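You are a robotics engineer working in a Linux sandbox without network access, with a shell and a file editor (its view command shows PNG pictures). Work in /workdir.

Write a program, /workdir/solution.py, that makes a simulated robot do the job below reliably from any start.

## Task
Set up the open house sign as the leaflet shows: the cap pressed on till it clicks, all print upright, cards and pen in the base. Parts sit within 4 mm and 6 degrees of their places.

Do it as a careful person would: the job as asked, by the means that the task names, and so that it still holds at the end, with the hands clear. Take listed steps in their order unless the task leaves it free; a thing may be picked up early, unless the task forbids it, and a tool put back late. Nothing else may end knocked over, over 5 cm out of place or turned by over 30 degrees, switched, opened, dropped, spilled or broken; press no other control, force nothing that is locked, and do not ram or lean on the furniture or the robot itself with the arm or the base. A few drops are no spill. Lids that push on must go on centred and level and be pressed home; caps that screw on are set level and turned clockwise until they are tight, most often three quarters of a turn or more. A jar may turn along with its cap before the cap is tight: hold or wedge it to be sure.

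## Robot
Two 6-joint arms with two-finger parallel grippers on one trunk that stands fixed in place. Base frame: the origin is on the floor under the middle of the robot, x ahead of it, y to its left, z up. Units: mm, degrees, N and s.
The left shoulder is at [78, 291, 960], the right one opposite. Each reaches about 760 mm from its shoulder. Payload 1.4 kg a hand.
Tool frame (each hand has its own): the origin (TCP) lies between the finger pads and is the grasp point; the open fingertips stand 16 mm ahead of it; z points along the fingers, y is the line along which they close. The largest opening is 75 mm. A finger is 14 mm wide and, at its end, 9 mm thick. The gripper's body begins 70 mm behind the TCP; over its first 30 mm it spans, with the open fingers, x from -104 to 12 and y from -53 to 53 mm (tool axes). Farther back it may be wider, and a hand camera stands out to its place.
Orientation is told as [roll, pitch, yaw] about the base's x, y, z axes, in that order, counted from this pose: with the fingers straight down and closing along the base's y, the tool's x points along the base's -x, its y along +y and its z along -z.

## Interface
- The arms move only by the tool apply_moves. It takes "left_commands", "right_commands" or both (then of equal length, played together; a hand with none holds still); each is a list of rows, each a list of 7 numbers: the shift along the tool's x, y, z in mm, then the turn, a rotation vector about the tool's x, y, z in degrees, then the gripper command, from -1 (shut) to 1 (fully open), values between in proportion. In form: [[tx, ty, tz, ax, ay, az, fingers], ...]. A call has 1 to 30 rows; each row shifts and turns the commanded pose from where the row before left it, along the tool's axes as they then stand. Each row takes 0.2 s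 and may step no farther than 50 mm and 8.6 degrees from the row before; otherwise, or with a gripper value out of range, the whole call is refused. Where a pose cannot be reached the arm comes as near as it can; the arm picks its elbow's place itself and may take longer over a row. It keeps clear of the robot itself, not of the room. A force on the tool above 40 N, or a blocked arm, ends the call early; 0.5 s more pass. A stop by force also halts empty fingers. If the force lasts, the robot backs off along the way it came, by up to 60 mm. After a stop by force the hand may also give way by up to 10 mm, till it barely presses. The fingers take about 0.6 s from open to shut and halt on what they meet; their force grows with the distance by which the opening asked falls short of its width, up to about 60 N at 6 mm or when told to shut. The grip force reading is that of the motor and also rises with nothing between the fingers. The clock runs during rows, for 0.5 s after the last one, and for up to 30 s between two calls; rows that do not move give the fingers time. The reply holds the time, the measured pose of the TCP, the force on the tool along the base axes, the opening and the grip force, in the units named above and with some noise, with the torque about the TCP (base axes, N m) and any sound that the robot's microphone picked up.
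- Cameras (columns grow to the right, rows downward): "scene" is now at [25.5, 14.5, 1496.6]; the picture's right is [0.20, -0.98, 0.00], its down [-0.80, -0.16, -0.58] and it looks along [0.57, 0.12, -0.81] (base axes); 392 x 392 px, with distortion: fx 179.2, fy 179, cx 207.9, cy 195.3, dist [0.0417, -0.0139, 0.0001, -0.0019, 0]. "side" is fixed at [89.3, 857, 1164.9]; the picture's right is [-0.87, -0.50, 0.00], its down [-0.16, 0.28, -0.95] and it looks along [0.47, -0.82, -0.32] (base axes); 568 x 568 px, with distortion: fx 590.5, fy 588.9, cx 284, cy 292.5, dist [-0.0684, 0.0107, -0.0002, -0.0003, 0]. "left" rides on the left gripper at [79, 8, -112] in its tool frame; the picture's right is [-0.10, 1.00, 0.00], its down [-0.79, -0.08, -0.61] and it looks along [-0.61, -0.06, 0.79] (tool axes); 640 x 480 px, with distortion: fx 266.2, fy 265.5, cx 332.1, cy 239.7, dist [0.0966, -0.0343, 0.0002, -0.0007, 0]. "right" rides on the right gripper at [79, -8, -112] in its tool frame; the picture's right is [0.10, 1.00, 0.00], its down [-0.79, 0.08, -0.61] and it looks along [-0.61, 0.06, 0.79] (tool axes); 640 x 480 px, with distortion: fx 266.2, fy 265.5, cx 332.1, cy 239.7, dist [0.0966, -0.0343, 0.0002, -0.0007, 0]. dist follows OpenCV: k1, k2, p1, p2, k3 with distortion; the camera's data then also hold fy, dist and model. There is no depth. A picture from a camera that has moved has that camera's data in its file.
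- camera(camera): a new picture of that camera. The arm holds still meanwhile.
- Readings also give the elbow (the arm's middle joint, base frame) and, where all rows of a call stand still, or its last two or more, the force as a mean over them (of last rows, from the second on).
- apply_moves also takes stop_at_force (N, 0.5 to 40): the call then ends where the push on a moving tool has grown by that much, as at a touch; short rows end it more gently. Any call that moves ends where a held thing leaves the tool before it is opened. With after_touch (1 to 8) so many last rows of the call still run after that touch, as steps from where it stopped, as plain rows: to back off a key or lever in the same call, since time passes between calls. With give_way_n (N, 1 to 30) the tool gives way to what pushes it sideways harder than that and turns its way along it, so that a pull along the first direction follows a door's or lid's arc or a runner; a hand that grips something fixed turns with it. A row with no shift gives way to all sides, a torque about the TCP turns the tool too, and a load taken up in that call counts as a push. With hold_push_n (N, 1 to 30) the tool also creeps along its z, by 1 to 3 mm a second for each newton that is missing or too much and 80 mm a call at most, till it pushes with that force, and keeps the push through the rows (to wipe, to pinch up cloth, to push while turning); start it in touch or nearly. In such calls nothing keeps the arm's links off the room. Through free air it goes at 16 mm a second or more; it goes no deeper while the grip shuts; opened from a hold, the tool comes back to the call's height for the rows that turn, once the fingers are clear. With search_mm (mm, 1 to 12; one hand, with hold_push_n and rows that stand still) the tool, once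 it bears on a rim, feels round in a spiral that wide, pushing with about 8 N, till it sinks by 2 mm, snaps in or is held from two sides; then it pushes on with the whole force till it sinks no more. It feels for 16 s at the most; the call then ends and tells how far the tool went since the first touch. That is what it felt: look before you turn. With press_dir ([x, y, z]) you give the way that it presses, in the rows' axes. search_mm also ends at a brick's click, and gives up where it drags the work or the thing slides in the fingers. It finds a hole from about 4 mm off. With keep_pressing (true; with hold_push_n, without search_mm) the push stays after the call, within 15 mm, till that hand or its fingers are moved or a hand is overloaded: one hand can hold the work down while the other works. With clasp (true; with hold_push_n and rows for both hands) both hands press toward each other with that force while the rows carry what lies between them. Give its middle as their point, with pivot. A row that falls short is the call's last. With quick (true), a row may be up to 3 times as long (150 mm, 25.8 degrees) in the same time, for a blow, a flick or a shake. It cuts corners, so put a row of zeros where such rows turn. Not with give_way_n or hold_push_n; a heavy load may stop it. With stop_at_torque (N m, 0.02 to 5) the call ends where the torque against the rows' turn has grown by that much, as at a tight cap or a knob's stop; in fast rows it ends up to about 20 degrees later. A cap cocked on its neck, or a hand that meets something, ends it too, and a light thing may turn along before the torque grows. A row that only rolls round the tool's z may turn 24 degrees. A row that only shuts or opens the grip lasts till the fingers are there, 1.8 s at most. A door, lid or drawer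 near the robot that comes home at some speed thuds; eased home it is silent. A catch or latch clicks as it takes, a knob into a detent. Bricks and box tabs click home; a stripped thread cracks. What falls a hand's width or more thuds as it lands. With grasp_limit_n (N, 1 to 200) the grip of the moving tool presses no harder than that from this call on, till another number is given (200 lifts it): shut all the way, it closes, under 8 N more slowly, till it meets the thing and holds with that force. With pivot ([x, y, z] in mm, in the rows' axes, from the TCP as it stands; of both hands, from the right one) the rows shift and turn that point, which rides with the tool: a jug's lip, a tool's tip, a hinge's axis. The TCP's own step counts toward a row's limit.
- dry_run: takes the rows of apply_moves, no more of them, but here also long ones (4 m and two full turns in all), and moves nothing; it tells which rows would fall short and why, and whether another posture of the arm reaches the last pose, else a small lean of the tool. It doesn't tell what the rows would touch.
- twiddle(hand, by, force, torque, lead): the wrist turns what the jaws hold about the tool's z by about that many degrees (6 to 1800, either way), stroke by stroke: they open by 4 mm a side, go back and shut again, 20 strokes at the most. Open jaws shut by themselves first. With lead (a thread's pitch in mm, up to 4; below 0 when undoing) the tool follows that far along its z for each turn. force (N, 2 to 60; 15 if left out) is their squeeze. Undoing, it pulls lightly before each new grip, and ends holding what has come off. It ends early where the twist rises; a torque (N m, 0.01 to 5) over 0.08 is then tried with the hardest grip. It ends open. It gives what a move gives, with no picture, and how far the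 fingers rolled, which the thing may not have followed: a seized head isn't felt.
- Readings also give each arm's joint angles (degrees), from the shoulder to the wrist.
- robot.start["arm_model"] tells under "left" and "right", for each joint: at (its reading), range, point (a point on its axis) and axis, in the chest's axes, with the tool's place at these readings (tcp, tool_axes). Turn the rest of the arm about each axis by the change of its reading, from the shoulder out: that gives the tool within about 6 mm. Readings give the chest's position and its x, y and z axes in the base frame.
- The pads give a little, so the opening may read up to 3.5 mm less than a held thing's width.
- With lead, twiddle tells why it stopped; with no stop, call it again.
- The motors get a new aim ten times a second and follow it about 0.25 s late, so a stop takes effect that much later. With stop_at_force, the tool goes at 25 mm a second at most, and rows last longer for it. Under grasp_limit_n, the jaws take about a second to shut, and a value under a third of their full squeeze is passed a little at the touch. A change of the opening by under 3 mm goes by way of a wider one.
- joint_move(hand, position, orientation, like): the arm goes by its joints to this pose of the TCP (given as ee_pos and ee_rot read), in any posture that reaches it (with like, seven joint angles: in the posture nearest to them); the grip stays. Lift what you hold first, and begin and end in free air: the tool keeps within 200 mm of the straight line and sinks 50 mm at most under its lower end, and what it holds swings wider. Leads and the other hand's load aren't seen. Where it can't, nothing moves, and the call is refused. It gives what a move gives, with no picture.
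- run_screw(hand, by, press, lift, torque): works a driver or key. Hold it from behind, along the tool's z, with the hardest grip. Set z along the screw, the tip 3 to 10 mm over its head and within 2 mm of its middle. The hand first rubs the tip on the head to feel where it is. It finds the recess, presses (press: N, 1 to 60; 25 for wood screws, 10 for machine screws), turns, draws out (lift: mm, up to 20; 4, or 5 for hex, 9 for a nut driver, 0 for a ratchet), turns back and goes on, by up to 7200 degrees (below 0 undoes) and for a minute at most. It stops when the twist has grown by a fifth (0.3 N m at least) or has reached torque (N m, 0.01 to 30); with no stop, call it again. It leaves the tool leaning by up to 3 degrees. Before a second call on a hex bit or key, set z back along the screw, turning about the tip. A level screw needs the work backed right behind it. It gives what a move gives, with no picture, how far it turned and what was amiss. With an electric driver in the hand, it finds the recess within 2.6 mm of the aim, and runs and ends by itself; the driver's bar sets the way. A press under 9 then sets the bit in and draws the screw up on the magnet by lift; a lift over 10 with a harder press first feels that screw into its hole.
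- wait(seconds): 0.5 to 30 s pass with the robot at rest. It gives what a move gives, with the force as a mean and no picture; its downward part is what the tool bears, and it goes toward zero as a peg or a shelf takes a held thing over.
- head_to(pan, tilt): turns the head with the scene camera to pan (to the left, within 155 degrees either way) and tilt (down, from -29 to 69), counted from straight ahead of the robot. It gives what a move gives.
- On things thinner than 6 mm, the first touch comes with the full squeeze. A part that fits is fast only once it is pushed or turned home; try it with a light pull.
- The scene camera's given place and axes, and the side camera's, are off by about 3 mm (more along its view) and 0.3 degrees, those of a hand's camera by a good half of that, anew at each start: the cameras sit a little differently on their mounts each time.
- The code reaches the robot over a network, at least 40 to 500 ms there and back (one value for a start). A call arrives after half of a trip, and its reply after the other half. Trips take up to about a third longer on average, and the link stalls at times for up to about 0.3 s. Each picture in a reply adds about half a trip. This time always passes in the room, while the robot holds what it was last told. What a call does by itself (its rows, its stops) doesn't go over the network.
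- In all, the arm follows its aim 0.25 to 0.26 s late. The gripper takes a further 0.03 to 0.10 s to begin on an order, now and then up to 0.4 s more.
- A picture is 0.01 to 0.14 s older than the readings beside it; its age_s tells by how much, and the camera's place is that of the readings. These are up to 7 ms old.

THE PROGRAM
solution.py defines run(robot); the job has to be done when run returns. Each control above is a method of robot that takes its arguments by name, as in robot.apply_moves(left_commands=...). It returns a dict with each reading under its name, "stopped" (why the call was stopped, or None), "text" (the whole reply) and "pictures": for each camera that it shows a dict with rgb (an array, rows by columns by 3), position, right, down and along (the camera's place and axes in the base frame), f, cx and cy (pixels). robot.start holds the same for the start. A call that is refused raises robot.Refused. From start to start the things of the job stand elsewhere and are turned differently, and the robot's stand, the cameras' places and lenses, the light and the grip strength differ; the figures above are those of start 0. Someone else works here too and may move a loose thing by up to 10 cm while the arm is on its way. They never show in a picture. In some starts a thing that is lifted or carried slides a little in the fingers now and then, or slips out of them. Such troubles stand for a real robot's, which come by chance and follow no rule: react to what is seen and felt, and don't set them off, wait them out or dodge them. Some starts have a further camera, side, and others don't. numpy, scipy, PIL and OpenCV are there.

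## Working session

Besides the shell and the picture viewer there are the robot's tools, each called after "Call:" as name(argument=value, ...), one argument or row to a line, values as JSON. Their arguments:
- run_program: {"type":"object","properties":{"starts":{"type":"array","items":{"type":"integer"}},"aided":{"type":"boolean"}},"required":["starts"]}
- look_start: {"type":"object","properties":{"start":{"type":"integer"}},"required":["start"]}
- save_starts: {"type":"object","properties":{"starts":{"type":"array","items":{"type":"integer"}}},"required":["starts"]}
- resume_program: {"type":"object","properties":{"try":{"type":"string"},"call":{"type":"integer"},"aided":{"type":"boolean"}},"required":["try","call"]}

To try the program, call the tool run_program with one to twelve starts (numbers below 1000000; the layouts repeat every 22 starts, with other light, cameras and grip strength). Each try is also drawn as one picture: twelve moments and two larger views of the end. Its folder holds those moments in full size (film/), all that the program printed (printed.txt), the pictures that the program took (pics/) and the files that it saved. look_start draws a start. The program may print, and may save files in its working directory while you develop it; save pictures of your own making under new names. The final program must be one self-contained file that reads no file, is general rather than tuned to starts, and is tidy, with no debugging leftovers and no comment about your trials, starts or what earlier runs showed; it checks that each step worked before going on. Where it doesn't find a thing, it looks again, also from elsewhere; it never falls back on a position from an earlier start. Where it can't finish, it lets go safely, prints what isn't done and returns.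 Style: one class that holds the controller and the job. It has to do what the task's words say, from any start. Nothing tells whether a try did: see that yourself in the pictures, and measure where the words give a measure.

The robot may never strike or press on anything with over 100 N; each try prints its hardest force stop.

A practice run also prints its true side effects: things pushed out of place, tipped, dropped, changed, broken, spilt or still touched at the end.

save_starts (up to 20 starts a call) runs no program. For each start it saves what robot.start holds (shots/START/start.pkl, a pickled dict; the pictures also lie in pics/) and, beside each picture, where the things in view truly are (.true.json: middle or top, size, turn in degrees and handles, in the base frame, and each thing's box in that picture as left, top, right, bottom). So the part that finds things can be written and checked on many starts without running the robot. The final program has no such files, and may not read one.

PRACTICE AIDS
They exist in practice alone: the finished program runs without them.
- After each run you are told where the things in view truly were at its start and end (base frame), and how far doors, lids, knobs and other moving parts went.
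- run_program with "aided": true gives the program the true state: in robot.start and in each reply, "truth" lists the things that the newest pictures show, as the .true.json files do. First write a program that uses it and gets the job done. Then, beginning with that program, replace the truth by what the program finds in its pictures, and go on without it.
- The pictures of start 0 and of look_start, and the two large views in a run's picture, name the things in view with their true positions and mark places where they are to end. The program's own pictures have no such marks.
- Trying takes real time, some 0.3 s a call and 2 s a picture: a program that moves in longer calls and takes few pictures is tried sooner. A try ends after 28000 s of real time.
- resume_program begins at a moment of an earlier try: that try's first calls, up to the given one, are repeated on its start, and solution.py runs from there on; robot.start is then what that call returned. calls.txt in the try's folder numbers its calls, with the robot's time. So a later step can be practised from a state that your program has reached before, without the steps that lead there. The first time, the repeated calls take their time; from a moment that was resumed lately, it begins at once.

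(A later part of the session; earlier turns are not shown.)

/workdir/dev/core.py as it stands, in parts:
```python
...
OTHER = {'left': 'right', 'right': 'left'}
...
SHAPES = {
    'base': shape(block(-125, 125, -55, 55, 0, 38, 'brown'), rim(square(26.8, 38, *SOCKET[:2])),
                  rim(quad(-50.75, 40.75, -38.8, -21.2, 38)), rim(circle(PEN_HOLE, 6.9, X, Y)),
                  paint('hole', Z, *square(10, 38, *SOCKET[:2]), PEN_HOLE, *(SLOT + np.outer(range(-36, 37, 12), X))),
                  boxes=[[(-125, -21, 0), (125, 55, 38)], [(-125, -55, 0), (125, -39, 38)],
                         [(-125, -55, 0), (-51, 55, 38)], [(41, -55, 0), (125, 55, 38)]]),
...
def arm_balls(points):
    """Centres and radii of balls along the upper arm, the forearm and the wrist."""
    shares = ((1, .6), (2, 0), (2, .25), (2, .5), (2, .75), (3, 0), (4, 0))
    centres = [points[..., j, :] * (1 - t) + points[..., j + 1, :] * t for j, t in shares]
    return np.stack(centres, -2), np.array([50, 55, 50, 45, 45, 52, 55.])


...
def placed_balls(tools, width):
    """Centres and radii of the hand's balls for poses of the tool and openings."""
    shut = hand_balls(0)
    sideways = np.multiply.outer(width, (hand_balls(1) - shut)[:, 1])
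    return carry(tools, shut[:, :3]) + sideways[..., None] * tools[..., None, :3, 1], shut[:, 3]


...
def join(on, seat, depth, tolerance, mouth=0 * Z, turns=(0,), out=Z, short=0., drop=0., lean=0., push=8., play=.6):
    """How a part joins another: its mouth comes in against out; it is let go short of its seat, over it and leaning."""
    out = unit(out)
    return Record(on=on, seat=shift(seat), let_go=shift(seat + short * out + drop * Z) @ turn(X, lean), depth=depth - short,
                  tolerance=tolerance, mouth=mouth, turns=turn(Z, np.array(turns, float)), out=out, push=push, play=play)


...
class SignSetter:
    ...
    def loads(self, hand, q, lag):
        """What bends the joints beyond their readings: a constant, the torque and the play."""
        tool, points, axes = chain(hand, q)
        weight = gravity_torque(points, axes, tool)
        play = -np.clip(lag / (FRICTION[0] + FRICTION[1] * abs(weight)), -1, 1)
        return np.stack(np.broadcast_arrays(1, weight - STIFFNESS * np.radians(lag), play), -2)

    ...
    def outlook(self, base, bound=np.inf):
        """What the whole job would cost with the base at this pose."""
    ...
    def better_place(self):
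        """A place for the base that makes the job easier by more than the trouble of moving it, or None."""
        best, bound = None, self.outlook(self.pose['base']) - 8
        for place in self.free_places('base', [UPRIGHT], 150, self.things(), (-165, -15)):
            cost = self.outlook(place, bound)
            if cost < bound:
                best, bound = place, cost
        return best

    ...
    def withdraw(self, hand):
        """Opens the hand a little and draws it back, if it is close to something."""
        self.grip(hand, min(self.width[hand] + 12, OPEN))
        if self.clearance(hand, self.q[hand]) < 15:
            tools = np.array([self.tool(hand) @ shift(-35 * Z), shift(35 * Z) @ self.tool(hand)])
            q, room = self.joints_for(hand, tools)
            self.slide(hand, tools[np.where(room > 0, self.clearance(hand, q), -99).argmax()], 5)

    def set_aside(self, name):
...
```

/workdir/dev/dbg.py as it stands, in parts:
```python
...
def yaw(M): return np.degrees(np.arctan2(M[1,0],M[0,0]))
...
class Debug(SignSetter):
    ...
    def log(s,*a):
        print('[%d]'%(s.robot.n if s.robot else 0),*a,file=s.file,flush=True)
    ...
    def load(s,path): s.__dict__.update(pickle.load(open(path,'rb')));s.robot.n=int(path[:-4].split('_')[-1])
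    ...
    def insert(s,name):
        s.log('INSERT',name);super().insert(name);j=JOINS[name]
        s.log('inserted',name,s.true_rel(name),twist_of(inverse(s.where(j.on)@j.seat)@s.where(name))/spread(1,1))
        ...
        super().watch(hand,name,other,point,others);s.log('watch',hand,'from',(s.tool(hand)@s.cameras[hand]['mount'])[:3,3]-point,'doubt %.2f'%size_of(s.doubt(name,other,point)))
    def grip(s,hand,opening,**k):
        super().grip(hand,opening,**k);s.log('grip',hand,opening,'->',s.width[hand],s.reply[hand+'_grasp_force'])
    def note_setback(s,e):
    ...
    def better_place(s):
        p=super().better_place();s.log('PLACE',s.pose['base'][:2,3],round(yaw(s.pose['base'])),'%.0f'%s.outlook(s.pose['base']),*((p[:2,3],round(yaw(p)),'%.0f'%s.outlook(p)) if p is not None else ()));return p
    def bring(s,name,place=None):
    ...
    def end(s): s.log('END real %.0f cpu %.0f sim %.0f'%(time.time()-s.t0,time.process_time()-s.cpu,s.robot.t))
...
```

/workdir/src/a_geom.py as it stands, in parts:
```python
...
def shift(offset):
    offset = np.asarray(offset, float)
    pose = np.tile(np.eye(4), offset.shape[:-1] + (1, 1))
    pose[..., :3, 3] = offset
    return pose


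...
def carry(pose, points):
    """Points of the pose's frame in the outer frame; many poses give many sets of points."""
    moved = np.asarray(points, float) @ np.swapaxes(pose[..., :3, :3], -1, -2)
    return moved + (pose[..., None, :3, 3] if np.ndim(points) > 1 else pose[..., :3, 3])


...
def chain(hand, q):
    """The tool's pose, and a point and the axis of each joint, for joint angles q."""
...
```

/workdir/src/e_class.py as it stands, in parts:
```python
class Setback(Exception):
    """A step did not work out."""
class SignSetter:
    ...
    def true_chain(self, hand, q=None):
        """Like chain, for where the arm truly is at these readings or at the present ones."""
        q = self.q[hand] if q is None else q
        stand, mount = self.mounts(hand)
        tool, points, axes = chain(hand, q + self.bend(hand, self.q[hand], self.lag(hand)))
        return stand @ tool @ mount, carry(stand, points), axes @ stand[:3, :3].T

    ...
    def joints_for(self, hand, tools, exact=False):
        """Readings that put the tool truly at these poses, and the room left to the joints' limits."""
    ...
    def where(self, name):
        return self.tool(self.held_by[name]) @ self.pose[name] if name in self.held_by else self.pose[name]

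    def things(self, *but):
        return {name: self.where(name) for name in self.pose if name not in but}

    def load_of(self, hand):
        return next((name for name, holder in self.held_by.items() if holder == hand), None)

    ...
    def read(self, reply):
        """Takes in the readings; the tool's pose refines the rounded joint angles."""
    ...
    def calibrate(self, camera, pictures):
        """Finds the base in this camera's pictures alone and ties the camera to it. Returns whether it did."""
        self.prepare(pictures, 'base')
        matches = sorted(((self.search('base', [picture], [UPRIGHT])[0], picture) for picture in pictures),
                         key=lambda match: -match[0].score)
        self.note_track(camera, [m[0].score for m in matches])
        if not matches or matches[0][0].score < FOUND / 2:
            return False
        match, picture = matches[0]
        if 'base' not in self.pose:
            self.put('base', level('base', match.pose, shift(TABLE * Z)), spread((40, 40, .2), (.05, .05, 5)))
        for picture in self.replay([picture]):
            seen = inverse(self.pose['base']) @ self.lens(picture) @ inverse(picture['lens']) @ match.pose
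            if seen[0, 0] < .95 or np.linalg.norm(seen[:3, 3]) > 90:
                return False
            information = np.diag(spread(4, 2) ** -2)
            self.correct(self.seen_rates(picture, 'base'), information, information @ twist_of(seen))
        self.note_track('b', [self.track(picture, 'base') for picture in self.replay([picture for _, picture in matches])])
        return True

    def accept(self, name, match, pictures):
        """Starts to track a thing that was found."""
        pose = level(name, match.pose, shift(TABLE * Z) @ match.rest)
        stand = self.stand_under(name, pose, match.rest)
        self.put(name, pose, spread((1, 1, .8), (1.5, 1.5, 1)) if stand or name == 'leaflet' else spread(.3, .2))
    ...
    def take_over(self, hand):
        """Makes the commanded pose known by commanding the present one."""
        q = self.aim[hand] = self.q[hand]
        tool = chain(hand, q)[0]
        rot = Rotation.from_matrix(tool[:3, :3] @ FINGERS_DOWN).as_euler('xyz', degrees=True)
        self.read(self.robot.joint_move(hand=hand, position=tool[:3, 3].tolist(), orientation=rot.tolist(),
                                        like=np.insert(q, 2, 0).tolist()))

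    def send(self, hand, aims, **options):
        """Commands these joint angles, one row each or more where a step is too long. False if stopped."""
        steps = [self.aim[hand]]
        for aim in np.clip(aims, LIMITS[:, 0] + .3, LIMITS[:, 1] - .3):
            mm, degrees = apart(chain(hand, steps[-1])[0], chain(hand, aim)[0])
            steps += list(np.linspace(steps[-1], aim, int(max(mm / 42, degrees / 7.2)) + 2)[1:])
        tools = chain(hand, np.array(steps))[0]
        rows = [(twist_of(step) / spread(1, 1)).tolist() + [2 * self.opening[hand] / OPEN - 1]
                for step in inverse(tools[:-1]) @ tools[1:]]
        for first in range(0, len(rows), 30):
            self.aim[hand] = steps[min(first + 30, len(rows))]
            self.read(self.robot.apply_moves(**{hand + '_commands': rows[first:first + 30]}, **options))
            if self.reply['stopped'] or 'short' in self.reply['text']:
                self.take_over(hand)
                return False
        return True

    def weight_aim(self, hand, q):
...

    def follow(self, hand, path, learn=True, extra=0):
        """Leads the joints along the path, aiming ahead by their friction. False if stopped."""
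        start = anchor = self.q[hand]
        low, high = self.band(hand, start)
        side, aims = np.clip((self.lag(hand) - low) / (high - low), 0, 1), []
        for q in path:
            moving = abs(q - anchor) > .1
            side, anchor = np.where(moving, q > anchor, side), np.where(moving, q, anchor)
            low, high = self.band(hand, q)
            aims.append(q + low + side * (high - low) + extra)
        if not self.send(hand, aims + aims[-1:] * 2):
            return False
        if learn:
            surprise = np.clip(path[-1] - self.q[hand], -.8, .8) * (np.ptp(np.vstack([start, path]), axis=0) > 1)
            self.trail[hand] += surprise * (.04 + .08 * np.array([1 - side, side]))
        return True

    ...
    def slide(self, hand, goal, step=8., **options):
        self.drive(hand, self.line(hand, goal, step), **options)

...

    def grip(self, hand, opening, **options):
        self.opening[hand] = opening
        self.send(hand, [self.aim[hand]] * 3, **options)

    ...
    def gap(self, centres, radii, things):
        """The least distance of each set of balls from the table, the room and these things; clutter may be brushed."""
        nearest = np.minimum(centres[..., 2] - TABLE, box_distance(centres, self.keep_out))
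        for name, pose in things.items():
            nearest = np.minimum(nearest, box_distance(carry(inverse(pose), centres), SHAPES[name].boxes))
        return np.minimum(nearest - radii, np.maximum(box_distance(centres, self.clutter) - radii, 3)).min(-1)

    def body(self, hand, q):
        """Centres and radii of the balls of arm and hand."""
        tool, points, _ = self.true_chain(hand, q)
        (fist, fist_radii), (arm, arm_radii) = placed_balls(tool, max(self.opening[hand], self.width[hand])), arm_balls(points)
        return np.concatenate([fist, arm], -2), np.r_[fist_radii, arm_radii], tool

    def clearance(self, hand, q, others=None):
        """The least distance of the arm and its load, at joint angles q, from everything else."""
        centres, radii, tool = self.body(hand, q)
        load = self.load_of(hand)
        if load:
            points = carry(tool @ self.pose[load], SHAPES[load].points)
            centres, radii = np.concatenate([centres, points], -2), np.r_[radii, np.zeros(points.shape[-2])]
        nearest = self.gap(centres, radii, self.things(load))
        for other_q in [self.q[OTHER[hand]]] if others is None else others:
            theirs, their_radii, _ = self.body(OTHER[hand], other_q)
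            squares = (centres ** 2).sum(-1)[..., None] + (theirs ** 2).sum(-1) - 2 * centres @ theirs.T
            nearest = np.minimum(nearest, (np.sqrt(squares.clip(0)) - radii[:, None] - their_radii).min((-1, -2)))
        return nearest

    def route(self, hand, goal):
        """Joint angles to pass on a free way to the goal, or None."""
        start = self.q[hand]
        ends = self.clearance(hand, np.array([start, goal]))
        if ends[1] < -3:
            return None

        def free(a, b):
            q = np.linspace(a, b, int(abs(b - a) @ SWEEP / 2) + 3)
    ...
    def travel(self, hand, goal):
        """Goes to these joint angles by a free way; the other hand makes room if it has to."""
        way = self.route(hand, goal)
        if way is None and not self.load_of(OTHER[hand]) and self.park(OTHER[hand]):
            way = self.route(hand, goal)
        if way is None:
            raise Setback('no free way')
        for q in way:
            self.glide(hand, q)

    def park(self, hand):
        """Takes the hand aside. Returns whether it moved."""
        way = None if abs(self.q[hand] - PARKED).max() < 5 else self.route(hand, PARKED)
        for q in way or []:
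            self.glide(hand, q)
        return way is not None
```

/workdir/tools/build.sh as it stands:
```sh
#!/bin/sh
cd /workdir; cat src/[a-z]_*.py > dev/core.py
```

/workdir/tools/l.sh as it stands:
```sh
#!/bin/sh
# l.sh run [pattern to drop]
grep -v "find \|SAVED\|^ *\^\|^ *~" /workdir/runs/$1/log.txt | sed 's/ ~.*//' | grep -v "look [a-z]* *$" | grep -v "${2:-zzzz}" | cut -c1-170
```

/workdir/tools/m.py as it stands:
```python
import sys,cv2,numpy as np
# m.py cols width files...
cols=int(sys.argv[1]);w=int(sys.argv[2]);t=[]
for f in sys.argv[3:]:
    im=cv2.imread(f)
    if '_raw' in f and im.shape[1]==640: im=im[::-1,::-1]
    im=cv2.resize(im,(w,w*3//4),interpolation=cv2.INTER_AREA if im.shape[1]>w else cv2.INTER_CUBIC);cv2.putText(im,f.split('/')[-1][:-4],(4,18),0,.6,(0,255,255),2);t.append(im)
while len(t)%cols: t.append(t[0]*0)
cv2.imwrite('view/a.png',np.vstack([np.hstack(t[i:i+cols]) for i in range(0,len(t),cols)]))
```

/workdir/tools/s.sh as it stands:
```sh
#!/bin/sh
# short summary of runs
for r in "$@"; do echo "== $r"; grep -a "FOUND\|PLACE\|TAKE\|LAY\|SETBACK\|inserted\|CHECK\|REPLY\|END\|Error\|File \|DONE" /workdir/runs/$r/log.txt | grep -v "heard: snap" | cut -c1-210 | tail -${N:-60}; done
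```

View /workdir/view/a.png

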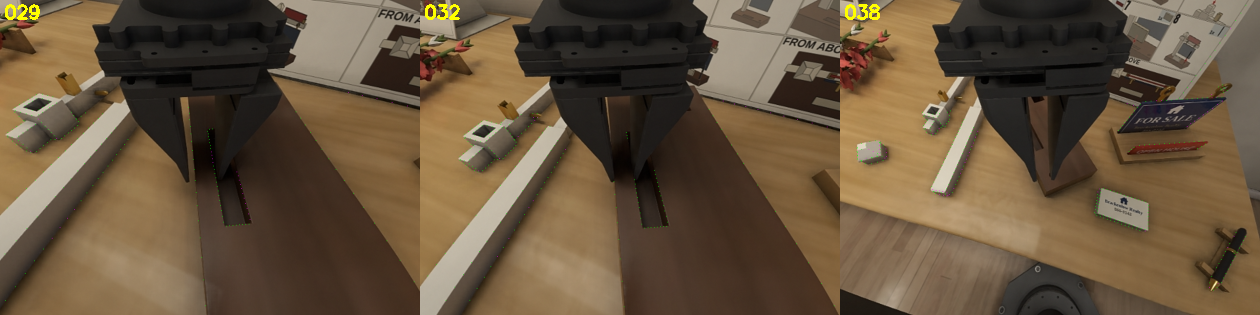

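```bash
cd /workdir; cat > /tmp/t.py <<'EOF'
import sys,glob;sys.path.insert(0,'dev')
from dbg import *
st=pickle.load(open('shots/0/start.pkl','rb'))
def raw(s,h):
    tool,points,_=chain(h,s.q[h]);(f,fr),(a,ar)=placed_balls(tool,s.width[h]),arm_balls(points);return np.vstack([f,a]),np.r_[fr,ar],tool
def show(tag,s):
    a,ra,ta=raw(s,'left');b,rb,tb=raw(s,'right')
    d=np.linalg.norm(a[:,None]-b,axis=-1)-ra[:,None]-rb;i,j=np.unravel_index(d.argmin(),d.shape)
    G=[slice(0,28),slice(28,39),slice(39,41),slice(41,44),slice(44,51)]
    print(tag,'gap %.0f'%d.min(),i,j,' | '.join(' '.join('%3.0f'%d[g,h].min() for h in G) for g in G))
for n in (83,116,150,153,168):
    s=SignSetter(Record(start=st));s.__dict__.update(pickle.load(open('runs/023_start8/state_setback_%d.pkl'%n,'rb')));show(n,s)
for f in sorted(glob.glob('runs/019_start1/ov/*.pkl')):
    b,p=pickle.load(open(f,'rb'));s.__dict__.update(pickle.loads(b))
    a,ra,ta=raw(s,'left');b,rb,tb=raw(s,'right');d=np.linalg.norm(a[:,None]-b,axis=-1)-ra[:,None]-rb
    if d.min()<40 and int(f[-7:-4])%3==0: show(f[-7:-4],s)
EOF
python3 /tmp/t.py
```

```text
83 gap 16 49 27 108 143 186 231 224 |  71 113 152 194 192 |  51  63 114 161 149 |  73 127 165 181 201 |  16  17  55  37  62
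116 gap 19 49 28 120 137 170 224 211 |  93 115 149 201 190 |  72  78 131 182 165 | 144 164 215 259 249 |  22  19  66  70  76
150 gap 23 49 29 130 128 165 229 202 |  99 101 137 199 175 |  70  67 122 181 153 | 130 140 193 241 226 |  37  23  69 113  81
153 gap 15 49 28 131 137 174 238 211 |  95 109 145 207 183 |  66  66 119 176 152 | 113 135 184 229 220 |  25  15  61 106  75
168 gap 0 50 28  94  81 134 203 164 |  59  52 104 168 136 |  30  25  80 135 106 |  75  93 141 182 173 |   6   0  48  84  45
198 gap 37 7 16  37  84 120  99 149 |  48  64 102  63 124 |  76  91 133  87 150 | 117 125 159  86 175 | 104 106 145  75 149
213 gap 35 7 16  35  82 119  99 148 |  46  63 101  62 123 |  74  89 131  86 149 | 116 124 158  86 175 | 103 105 144  73 148
219 gap 25 33 19  25  80 114 107 147 |  25  53  91  68 119 |  54  77 118  77 140 | 103 116 148  90 168 |  82  86 126  60 136
222 gap 37 7 16  37  74 112  80 138 |  56  66 105  52 123 |  85  94 135  80 150 | 130 132 165  86 178 | 114 114 151  74 147
243 gap 0 1 2   0  48  82  50 113 |  59  59  99  38 115 |  92  98 133  63 148 | 113 117 160 111 174 | 128 125 161  76 167
246 gap -4 4 4  -4  38  73  52 103 |  40  43  82  35 102 |  74  82 116  55 134 |  94 101 143 103 161 | 109 107 143  60 151
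264 gap 6 11 1   6  71  98 107 136 |  11  52  87  78 119 |  49  85 117  83 146 |  64 105 145 129 173 |  79  95 132  68 150
267 gap 31 41 41 120 155 190 129 212 | 132 149 187 116 204 | 173 184 219 138 231 | 110  99 127  31 127 | 191 190 224 132 226
273 gap 25 41 14  45 102 131 163 173 |  80  95 130 183 171 | 111 128 159 214 199 |  25  37  69 142 101 | 125 131 167 232 202
276 gap 12 41 14  27  83 112 145 154 |  68  77 112 168 153 | 100 111 142 200 181 |  12  24  57 134  86 | 109 116 152 220 187
```

```bash
cd /workdir; cat > tools/ed.py <<'EOF'
def sub(f,a,b,n=1):
    f=f if '/' in f else [x for x in __import__('glob').glob('src/%s_*.py'%f)][0]
    s=open(f).read(); assert s.count(a)>=1,(f,a); open(f,'w').write(s.replace(a,b,n))
EOF
python3 - <<'EOF'
import sys;sys.path.insert(0,'tools')
from ed import sub
sub('e',"""        \"\"\"Commands these joint angles, one row each or more where a step is too long. False if stopped.\"\"\"""","""        \"\"\"Commands these joint angles, one row each or more where a step is too long.\"\"\"""")
sub('e',"""            if self.reply['stopped'] or 'short' in self.reply['text']:
                self.take_over(hand)
                return False
        return True
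""","""            if self.reply['stopped'] or 'short' in self.reply['text']:
                reason = self.reply['stopped'] or 'the arm fell short'
                self.take_over(hand)
                raise Setback(reason)
""")
sub('e',"""    def follow(self, hand, path, learn=True, extra=0):
        \"\"\"Leads the joints along the path, aiming ahead by their friction. False if stopped.\"\"\"""","""    def drive(self, hand, path, learn=True, extra=0):
        \"\"\"Leads the joints along the path, aiming ahead by their friction.\"\"\"""")
sub('e',"""        if not self.send(hand, aims + aims[-1:] * 2):
            return False
""","""        self.send(hand, aims + aims[-1:] * 2)
""")
sub('e',"""        return True

    def drive(self, hand, path, **options):
        if not self.follow(hand, path, **options):
            raise Setback(self.reply['stopped'])
""","")
sub('e',"def send(self, hand, aims, **options):","def send(self, hand, aims):")
sub('e',"rows[first:first + 30]}, **options))","rows[first:first + 30]}))")
sub('e',"""    def grip(self, hand, opening, **options):
        self.opening[hand] = opening
        self.send(hand, [self.aim[hand]] * 3, **options)""","""    def grip(self, hand, opening):
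        self.opening[hand] = opening
        self.send(hand, [self.aim[hand]] * 3)""")
s=open('src/e_class.py').read()
a=s.index("    def body(self, hand, q):");b=s.index("    def route(self, hand, goal):")
s=s[:a]+'''    def body(self, hand, q):
        """Centres and radii of the balls of hand, arm and load, and the room that each leaves to the other arm."""
        tool, points, _ = self.true_chain(hand, q)
        load = self.load_of(hand)
        groups = [placed_balls(tool, max(self.opening[hand], self.width[hand])), arm_balls(points)]
        if load:
            groups.append((carry(tool @ self.pose[load], SHAPES[load].points), np.zeros(len(SHAPES[load].points))))
        centres, radii = zip(*groups)
        return np.concatenate(centres, -2), np.concatenate(radii), np.concatenate(radii) + np.concatenate(
            [room + 0 * some for room, some in zip((0, 18, 0), radii)])

    def between_arms(self, hand, q, others=None):
        """The least distance of this arm, at joint angles q, from the other, where it is or at each of others."""
        (own, _, own_radii), nearest = self.body(hand, q), np.inf
        for other_q in [self.q[OTHER[hand]]] if others is None else others:
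            theirs, _, their_radii = self.body(OTHER[hand], other_q)
            squares = (own ** 2).sum(-1)[..., None] + (theirs ** 2).sum(-1) - 2 * own @ theirs.T
            nearest = np.minimum(nearest, (np.sqrt(squares.clip(0)) - own_radii[:, None] - their_radii).min((-1, -2)))
        return nearest

    def clearance(self, hand, q, others=None):
        """The least distance of the arm and its load, at joint angles q, from everything else."""
        centres, radii, _ = self.body(hand, q)
        return np.minimum(self.gap(centres, radii, self.things(self.load_of(hand))), self.between_arms(hand, q, others))

'''+s[b:]
open('src/e_class.py','w').write(s)
sub('e',"""        way = self.route(hand, goal)
        if way is None and not self.load_of(OTHER[hand]) and self.park(OTHER[hand]):
            way = self.route(hand, goal)
        if way is None:
            raise Setback('no free way')
""","""        way = self.route(hand, goal)
        if not self.load_of(OTHER[hand]) and (way is None or self.between_arms(hand, goal) < 70) and self.park(OTHER[hand]):
            way = self.route(hand, goal)
        if way is None:
            raise Setback('no free way')
""")
sub('f',"self.outlook(self.pose['base']) - 8","self.outlook(self.pose['base']) - 8 if not self.held_by else np.inf")
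sub('f',"best, bound = None, self.outlook(self.pose['base']) - 8 if not self.held_by else np.inf","best, bound = None, np.inf if self.held_by else self.outlook(self.pose['base']) - 8")
sub('h',"""        if self.clearance(hand, self.q[hand]) < 15:
            tools = np.array([self.tool(hand) @ shift(-35 * Z), shift(35 * Z) @ self.tool(hand)])
            q, room = self.joints_for(hand, tools)
            self.slide(hand, tools[np.where(room > 0, self.clearance(hand, q), -99).argmax()], 5)
""","""        tools = np.array([self.tool(hand), self.tool(hand) @ shift(-35 * Z), shift(35 * Z) @ self.tool(hand)])
        q, room = self.joints_for(hand, tools)
        gaps = np.where(room > 0, self.clearance(hand, q), -np.inf)
        if gaps[0] < 15 and gaps.argmax():
            self.slide(hand, tools[gaps.argmax()], 5)
""")
sub('dev/dbg.py',"""    def grip(s,hand,opening,**k):
        super().grip(hand,opening,**k)""","""    def grip(s,hand,opening):
        super().grip(hand,opening)""")
sub('dev/dbg.py',"s.log('PLACE',s.pose['base'][:2,3],round(yaw(s.pose['base'])),'%.0f'%s.outlook(s.pose['base'])","s.log('PLACE',s.where('base')[:2,3],round(yaw(s.where('base'))),'%.0f'%s.outlook(s.where('base'))")
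EOF
grep -n "follow\|\.body(" src/*.py; sh tools/build.sh
cat > tools/res.sh <<'EOF'
#!/bin/sh
# res.sh run statefile : solution.py that resumes from a saved state
cat > /workdir/solution.py <<EOT
import os; os.environ['OMP_NUM_THREADS']='1'
import sys,traceback; sys.path.insert(0,'/workdir/dev')
from dbg import *
def run(robot):
    s=Debug(robot)
    try:
        s.load('/workdir/runs/$1/$2'); ${3:-s.go_on()}
    except Exception: s.log(traceback.format_exc())
    finally: s.end()
EOT
EOF
cat >> dev/dbg.py <<'EOF'
def go_on(s):
    keep=s.take_over;left=[2]
    def skip(hand):
        if left[0]: left[0]-=1
        else: keep(hand)
    s.take_over=skip;s.run()
Debug.go_on=go_on
_snap=Debug.snapshot
Debug.snapshot=lambda s:{k:v for k,v in _snap(s).items() if k!='take_over'}
EOF
cp dev/sol_full.py solution.py
```

```text
src/e_class.py:461:        (own, _, own_radii), nearest = self.body(hand, q), np.inf
src/e_class.py:463:            theirs, _, their_radii = self.body(OTHER[hand], other_q)
src/e_class.py:470:        centres, radii, _ = self.body(hand, q)
```

Call:
run_program(
  starts=[8],
  aided=true,
)

```text
start 8: the program ran to its end; ended at 1685 s after 734 calls; force stops 0; side effects: none; picture: runs/024_start8/film.png
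truly, at the start (base frame, mm): sign base middle [463.0, 206.0, 759.0], turned -152.0 degrees; sign post middle [433.0, 368.0, 753.0], turned -84.0 degrees; sign arm middle [542.0, 443.0, 763.0], turned 2.0 degrees; sign panel middle [576.0, -27.0, 815.0], turned -68.0 degrees; open house strip middle [524.0, -48.0, 767.0], turned -68.0 degrees; business card pack middle [376.0, 24.0, 748.0], turned -92.0 degrees; pen middle [345.0, -147.0, 756.0], turned -122.0 degrees; post cap middle [345.0, 514.0, 758.0], turned 39.0 degrees; pen rest middle [345.0, -147.0, 747.0], turned -122.0 degrees; slotted holder middle [550.0, -38.0, 749.0], turned -68.0 degrees
truly, at the end (base frame, mm): sign base middle [512.0, 180.0, 759.0], turned -31.0 degrees; sign post middle [448.0, 245.0, 873.0], turned -121.0 degrees; sign arm middle [516.0, 196.0, 966.0], turned -31.0 degrees; sign panel middle [541.0, 177.0, 893.0], turned -31.0 degrees; open house strip middle [549.0, 184.0, 987.0], turned -31.0 degrees; business card pack middle [492.0, 158.0, 789.0], turned -31.0 degrees; pen middle [582.0, 102.0, 812.0], turned -154.0 degrees; post cap middle [449.0, 243.0, 1002.0], turned -31.0 degrees; silk gladiolus middle [474.0, 675.0, 776.0], turned -90.0 degrees; silk gladiolus middle [474.0, 750.0, 776.0], turned -90.0 degrees; stem rest middle [466.0, 750.0, 759.0], turned -90.0 degrees
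truly, parts that move: chandelier switch turns from -24 (shut) to 24 (open) degrees: 24 at the start, 24 to 24 on the way, 24 at the end
Setback with the pen: no free way.
Setback with the pen: it does not go in.
Setback with the pen: the arm fell short.
Setback with the pen: the arm fell short.
Setback with the pen: it does not go in.
Setback with the pen: the grip missed.
The sign is set up.
```

```bash
cd /workdir; N=80 sh tools/s.sh 024_start8
```

```text
== 024_start8
[23] FOUND bas[-2.  2.  0.] pos[-2.  2.  0.] arm[-0.  2. -0.] cap[-2.  3.  0.] pan[-2.  2.  1.] str[-2.  1. -0.] car[-2.  2. -0.] pen[-3.  2.  0.] [[[484.0, 660.0, 740.0], [556.0, 756.0, 804.0]], [[772.0, 828.0
[23] PLACE [461.4 207.8] -153 43 [510.4 181.9] -31 28
[23] TAKE base left 5
[33] LAY base [526.1 214.4 740. ] -86
[40] TAKE base left 1
[50] LAY base [510.4 181.9 740. ] -31
[58] DONE base real 272 sim 156
[58] TAKE post left 9
[93] inserted post TRUE [-0.6  0.6 -0.5] yaw -90 tilt 0 [ 0.1  0.2 -0.   0.2 -0.1  0.1]
[93] DONE post real 405 sim 219
[93] TAKE arm left 4
[137] inserted arm TRUE [ 2.7 -0.2 -2. ] yaw 0 tilt 2 [-0.2  0.   0.9  0.1  0.8  0.3]
[137] DONE arm real 576 sim 310
[137] TAKE cap left 4
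[179] inserted cap TRUE [3.  0.4 0. ] yaw 0 tilt 1 [ 0.7  0.4  1.2 -0.2 -0.6  0.9]
[179] DONE cap real 712 sim 408
[179] TAKE panel right 7
[255] inserted panel TRUE [ 0.5 -0.5 -3.8] yaw 0 tilt 2 [ 0.5 -2.8  0.4 -1.4 -0.  -0.5]
[255] DONE panel real 915 sim 527
[255] TAKE strip left 12
[290] inserted strip TRUE [ 3.3  0.8 -3. ] yaw 0 tilt 2 [ 0.5  0.1 -0.7 -0.6 -0.2 -0.1]
[290] DONE strip real 992 sim 594
[290] TAKE cards right 5
[305] TAKE cards left 60
[342] inserted cards TRUE [-0.8  0.8  0. ] yaw 0 tilt 0 [-0.4  1.1  0.4  0.1 -0.1  0.5]
[342] DONE cards real 1127 sim 694
[342] TAKE pen right 5
[352] SETBACK pen no free way ['work', 'bring', 'bring', 'insert', 'insert', 'carry_to', 'travel']
[439] SETBACK pen it does not go in ['work', 'bring', 'bring', 'insert', 'insert']
[463] REPLY apply_moves None ['left hand out of reach, approached as far as the arm can: row 4 (row 4: the arm would meet the other arm; short by 5.0 mm and 1.0 degrees)'] None
[464] SETBACK pen the arm fell short ['work', 'bring', 'bring', 'insert', 'insert', 'watch', 'watch', 'go_to_one', 'glide', 'drive', 'send']
[490] REPLY apply_moves None ['left hand out of reach, approached as far as the arm can: row 5 (row 5: the arm would meet the other arm; short by 19.0 mm and 3.0 degrees)'] None
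[491] SETBACK pen the arm fell short ['work', 'bring', 'bring', 'insert', 'insert', 'watch', 'watch', 'go_to_one', 'glide', 'drive', 'send']
[493] LAY pen [342.1 267.7 741.1] 2
[530] TAKE pen left 5
[621] SETBACK pen it does not go in ['work', 'bring', 'bring', 'insert', 'insert']
[639] TAKE pen right 48
[663] SETBACK pen the grip missed ['work', 'bring', 'bring', 'take', 'take']
[711] inserted pen TRUE [ 0.2 -0.8  0. ] yaw -123 tilt 0 [ 0.5 -2.2 -0.3  0.2 -0.2 -0.1]
[711] DONE pen real 1972 sim 1599
[715] CHECK post TRUE [1.7 0.8 0.5] yaw -90 tilt 1 [-0.3 -0.   0.3  0.   0.9 -0.1]
[717] CHECK arm TRUE [ 2.7 -0.2 -2. ] yaw 0 tilt 2 [-0.3  0.   0.5  0.3  0.8  0.3]
[719] CHECK cap TRUE [ 3.6 -0.4  0. ] yaw 0 tilt 1 [ 0.5  0.   0.6  0.1 -0.6  0.1]
[723] CHECK panel TRUE [ 1.4  0.1 -3.8] yaw 0 tilt 2 [ 0.6  1.4 -0.   0.2  0.  -0.1]
[725] CHECK strip TRUE [ 4.7  0.5 -3. ] yaw 0 tilt 2 [ 1.7  0.8 -0.1 -0.6  0.   0.2]
[727] CHECK cards TRUE [-0.8  0.8  0. ] yaw 0 tilt 0 [-0.8  1.1  0.3  0.5 -0.1  0.1]
[729] CHECK pen TRUE [ 0.2 -0.8  0. ] yaw -123 tilt 0 [ 0.4 -0.8 -0.6 -0.8  0.9 -0.2]
[734] END real 2031 cpu 332 sim 1685
```

```bash
cd /workdir; sh tools/l.sh 024_start8 tracked | awk -F'[][]' '$2>=342 && $2<=440' | grep -v "look" | cut -c1-130 | head -64; sh tools/l.sh 024_start8 tracked | awk -F'[][]' '$2>=352 && $2<=440' | grep "look" | cut -c1-90 | head -30
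```

```text
[342] inserted cards TRUE [-0.8  0.8  0. ] yaw 0 tilt 0 [-0.4  1.1  0.4  0.1 -0.1  0.5]
[342] DONE cards real 1127 sim 694
[342] TAKE pen right 5
[350] grip right 0 -> 10.4 49.5
[352] in hand [ 1.4 -0.  -2.4  0.3 -4.6 -0.8] width 10.4 lag [ 0.1 -1.9 -1.3  1.3 -0.7  0.6]
[352] INSERT pen
[352] SETBACK pen no free way ['work', 'bring', 'bring', 'insert', 'insert', 'carry_to', 'travel']
[353] grip left 44.1 -> 44.1 0.1
[369] watch left from [-73.4 426.9  95. ] doubt 4.20
[370] INSERT pen
[376] watch left from [-326.2  245.   114.3] doubt 2.42
[377]    offset 52.0 [-7.8 -8.3  0. ] [-9.3  7.2 -0.2] doubt 1.93
[379] watch left from [-293.6  244.7  167.7] doubt 2.15
[380]    offset 31.7 [ 2.2 -2.   0. ] [-0.  -0.  -0.5] doubt 2.07
[382] watch left from [-170.5  379.1  130.2] doubt 2.24
[383]    offset 38.0 [0.5 4.1 0. ] [ 0.2 -0.3 -0.2] doubt 2.07
[385]    offset 35.1 [-0.9  1.8  0. ] [-0.5 -0.3 -0.3] doubt 1.74
[386]    offset 35.1 [-0.9  1.8  0. ] [-0.5 -0.3 -0.3] doubt 1.74
[387] settle right 1 miss [ 0.4  0.6 -0.3  0.4 -0.4  0.1]
[388]    offset 31.1 [-1.1 -1.7  0. ] [-1.1  0.5 -1.4] doubt 3.15
[389]    offset 31.1 [-0.4 -1.2  0. ] [-1.   0.6 -1.1] doubt 1.81
[390] push pen F -1 along 25.2 [-0.6 -0.4  0. ] [-0.1  0.4 -1.2] lag [-0.5  1.6  0.7 -1.5  0.6  0.5]
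[391] push pen F -1 along 25.0 [0.8 2.1 0. ] [ 1.3  0.  -1.3] lag [-0.5  2.   0.7 -1.1  0.4 -1.1]
[392] push pen F 0 along 25.2 [1.3 2.3 0. ] [ 1.5 -0.1 -1.4] lag [-0.5  1.5  0.7  2.5 -1.1 -0.9]
[393] push pen F 2 along 25.3 [1.1 4.9 0. ] [ 1.1 -0.7  0. ] lag [-0.1 -1.3  2.1  1.9  0.3 -0.6]
[394] push pen F 4 along 25.2 [0.3 4.7 0. ] [ 1.4 -0.1 -0.2] lag [ 0.  -0.5  2.5  4.3  0.4  0.4]
[395]    offset 25.2 [1.4 2.7 0. ] [ 1.3  0.1 -0.8] doubt 1.96
[396]    offset 25.1 [1.3 2.7 0. ] [ 1.1  0.1 -0.6] doubt 1.94
[398]    offset 26.8 [-1.3 -0.9  0. ] [-0.7  0.5 -0.2] doubt 1.70
[399]    offset 26.8 [-1.  -0.7  0. ] [-0.7  0.6 -0.2] doubt 1.68
[401] settle right 2 miss [-0.1 -0.  -0.2  0.1  0.1  0. ]
[402]    offset 30.4 [0.5 0.1 0. ] [-0.4 -0.1 -0.4] doubt 1.47
[403]    offset 30.4 [0.6 0.2 0. ] [-0.4 -0.1 -0.4] doubt 1.47
[404] push pen F -1 along 25.4 [-2.   0.7  0. ] [-0.2  0.4 -0.2] lag [-0.1  1.7  0.8 -1.9 -0.9  0.5]
[405] push pen F -1 along 24.6 [-0.1  2.7  0. ] [ 1.5  0.1 -0.8] lag [-0.1  1.9  0.7 -0.9  0.6  0.3]
[406] push pen F 0 along 24.8 [-0.3  2.9  0. ] [ 1.8  0.3 -1. ] lag [-0.1  1.6  0.7  2.3  0.5 -1.3]
[407] push pen F 2 along 24.8 [0.4 3.2 0. ] [ 1.5 -0.7 -0.2] lag [-0.   2.5  1.3  2.8  0.3 -0.6]
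[408] push pen F 4 along 24.7 [-0.8  4.5  0. ] [ 1.4  0.  -0.3] lag [-0.   3.5  2.4  4.3  0.2  0.2]
[409]    offset 25.2 [1.9 4.3 0. ] [ 2.1 -0.8 -0.6] doubt 1.91
[410]    offset 25.2 [1.7 4.2 0. ] [ 2.  -0.8 -0.5] doubt 1.91
[412]    offset 26.2 [-1.  -0.6  0. ] [-0.7  0.3 -0.6] doubt 1.63
[413]    offset 26.2 [-0.8 -0.5  0. ] [-0.6  0.3 -0.6] doubt 1.61
[415] settle right 2 miss [ 0.   0.2  0.7  0.1 -0.2  0. ]
[416]    offset 27.9 [-0.2 -0.5  0. ] [-0.4  0.4 -1. ] doubt 1.46
[417]    offset 27.9 [-0.1 -0.5  0. ] [-0.3  0.4 -0.9] doubt 1.45
[418] push pen F -1 along 25.5 [0.1 1.6 0. ] [ 0.7  0.1 -0.9] lag [-0.4  1.7  0.8 -1.2 -0.9  0.4]
[419] push pen F 0 along 25.8 [0.6 2.8 0. ] [0.9 0.3 0.1] lag [-0.8  1.6  0.8  2.4 -1.6  0.3]
[420] push pen F 2 along 25.7 [1.5 5.  0. ] [ 1.7 -0.3  0.2] lag [ 0.1  2.4  1.7  2.5  0.7 -0.8]
[421] push pen F 4 along 25.3 [0.4 5.5 0. ] [ 1.2 -0.3  0.1] lag [ 0.1  3.3  2.8  4.3  0.6 -0.7]
[422]    offset 25.3 [2.5 3.5 0. ] [ 0.7  0.1 -0.2] doubt 1.89
[423]    offset 25.3 [2.5 3.6 0. ] [ 0.7  0.1 -0. ] doubt 1.88
[425]    offset 26.0 [ 0.6 -0.3  0. ] [-0.7  0.1 -0.5] doubt 1.61
[426]    offset 26.0 [ 0.7 -0.3  0. ] [-0.7  0.  -0.6] doubt 1.60
[428] settle right 2 miss [-0.4  0.1  0.2  0.1  0.2  0.1]
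[429]    offset 29.5 [0.7 0.1 0. ] [-0.1 -0.5 -1.7] doubt 1.47
[430]    offset 29.5 [0.7 0.1 0. ] [-0.1 -0.5 -1.7] doubt 1.46
[431] push pen F -1 along 26.1 [-3.   1.3  0. ] [-0.2  0.6 -0.2] lag [-0.7 -2.2  0.7  1.5 -1.4  0.7]
[432] push pen F -1 along 25.3 [-1.2  2.8  0. ] [ 0.7 -0.1 -0.4] lag [-0.6  1.9  0.7 -1.4  0.9 -0.8]
[433] push pen F 0 along 25.3 [-0.5  3.8  0. ] [ 0.9 -0.   0.3] lag [-0.8  1.6  0.8  2.5 -1.1 -0.8]
[434] push pen F 2 along 25.3 [-1.6  6.6  0. ] [ 1.3 -0.4  0.5] lag [-0.2  2.4  2.1  1.9  0.7 -0.8]
[435] push pen F 4 along 25.3 [-0.6  6.   0. ] [1.6 0.  0. ] lag [-0.   3.3  2.7  4.4  0.6  0.2]
[436]    offset 25.3 [1.3 4.7 0. ] [ 1.7 -0.1 -0.3] doubt 1.95
[437]    offset 25.2 [1.3 4.8 0. ] [ 1.7 -0.1 -0.2] doubt 1.94
[439] SETBACK pen it does not go in ['work', 'bring', 'bring', 'insert', 'insert']
[352] look right pen 0.72[-4.7  1.6 -1.7]
[354] look right pen 0.62[-4.9  1.4 -2.1]
[367] look right pen 0.43[-3.9  1.5  0.1]
[370] look left pen 1.00[-6.3  4.7  1.3]
[375] look right pen 0.83[-2.4  0.1  0.1]
[377] look left base 0.90[-2.9  2.4  0.1] pen 0.55[-1.8  1.3 -0.2]
[380] look left base 0.98[-2.7  2.2  0.1] pen 0.48[-1.5  0.6 -0.1]
[383] look left base 0.98[-2.8  2.   0.1] pen 0.00[-1.3  1.4  1.2]
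[385] look right base 0.77[-2.7  1.7  0.1] pen 0.82[-1.   0.7  0.4]
[386] look left base 0.98[-2.7  1.7  0.1] pen 0.00[-1.   0.7  0.4]
[388] look right base 0.83[-2.7  1.8  0.7] pen 0.97[-1.6  0.8  0.6]
[389] look left base 0.92[-3.2  2.   0.6] pen 0.00[-1.6  0.7  0.6]
[395] look right base 0.84[-4.4  3.5  0.6] pen 0.79[-3.4  2.3  0.6]
[396] look left base 0.60[-3.4  3.2  0.6] pen 0.00[-2.7  1.7  0.5]
[398] look right base 0.90[-2.6  2.2  0.6] pen 0.65[-2.4  0.5  0.2]
[399] look left base 0.91[-3.   2.1  0.6] pen 0.00[-1.6  0.5  0.2]
[402] look right base 0.77[-3.   2.2  0.6] pen 0.87[-1.7  1.6 -0.1]
[403] look left base 0.98[-3.1  2.1  0.6] pen 0.00[-1.7  1.5 -0.1]
[409] look right base 0.95[-4.1  3.4  0.5] pen 0.84[-2.3  2.9  0.6]
[410] look left base 0.68[-3.3  2.9  0.5] pen 0.00[-2.   2.2  0.5]
[412] look right base 0.71[-1.8  0.2  0.5] pen 0.84[-0.5 -0.2  0.5]
[413] look left base 0.73[-2.6  0.7  0.5] pen 0.00[-1.1  0.4  0.5]
[416] look right base 0.89[-2.5  0.8  0.5] pen 0.92[-1.6  0.6  0.3]
[417] look left base 0.79[-2.6  0.9  0.5] pen 0.00[-1.6  0.7  0.3]
[422] look right base 0.79[-4.   3.1  0.5] pen 0.89[-2.5  2.4  0.7]
[423] look left base 0.93[-3.2  2.7  0.5] pen 0.00[-1.9  1.8  0.6]
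[425] look right base 0.79[-2.   1.   0.5] pen 0.79[-0.7 -0.1  0.3]
[426] look left base 0.77[-2.6  1.2  0.5] pen 0.00[-1.   0.2  0.3]
[429] look right base 0.67[-2.6  1.1  0.5] pen 0.81[-0.7  0.2  0.8]
[430] look left base 0.78[-2.6  1.2  0.5] pen 0.00[-0.8  0.2  0.8]
```

View /workdir/runs/024_start8/film.png

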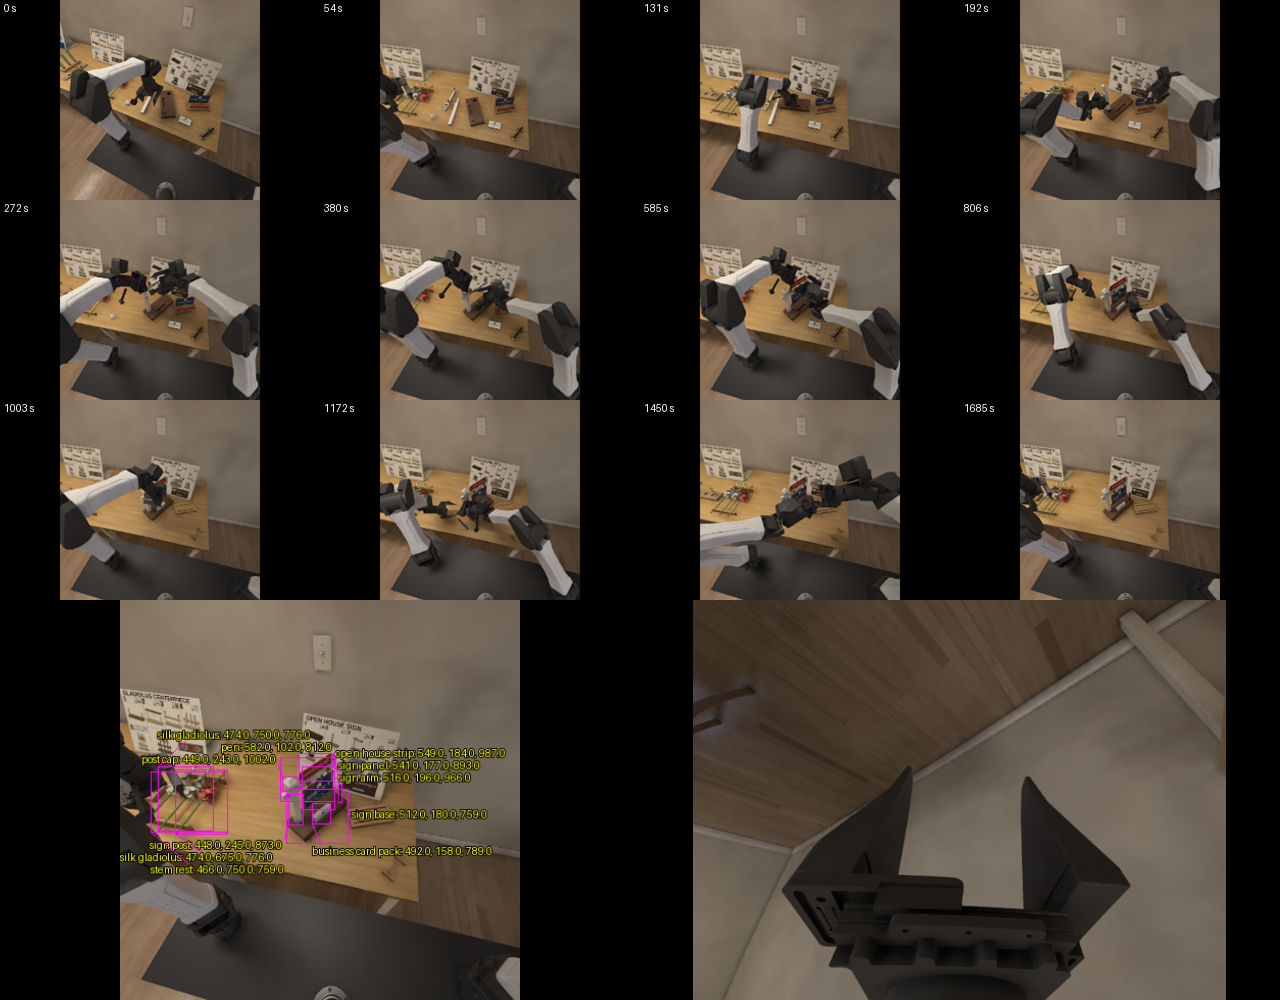

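```bash
cd /workdir; python3 tools/m.py 2 640 runs/024_start8/ov/{388,395,389,402}.png
```

```text
(no output)
```

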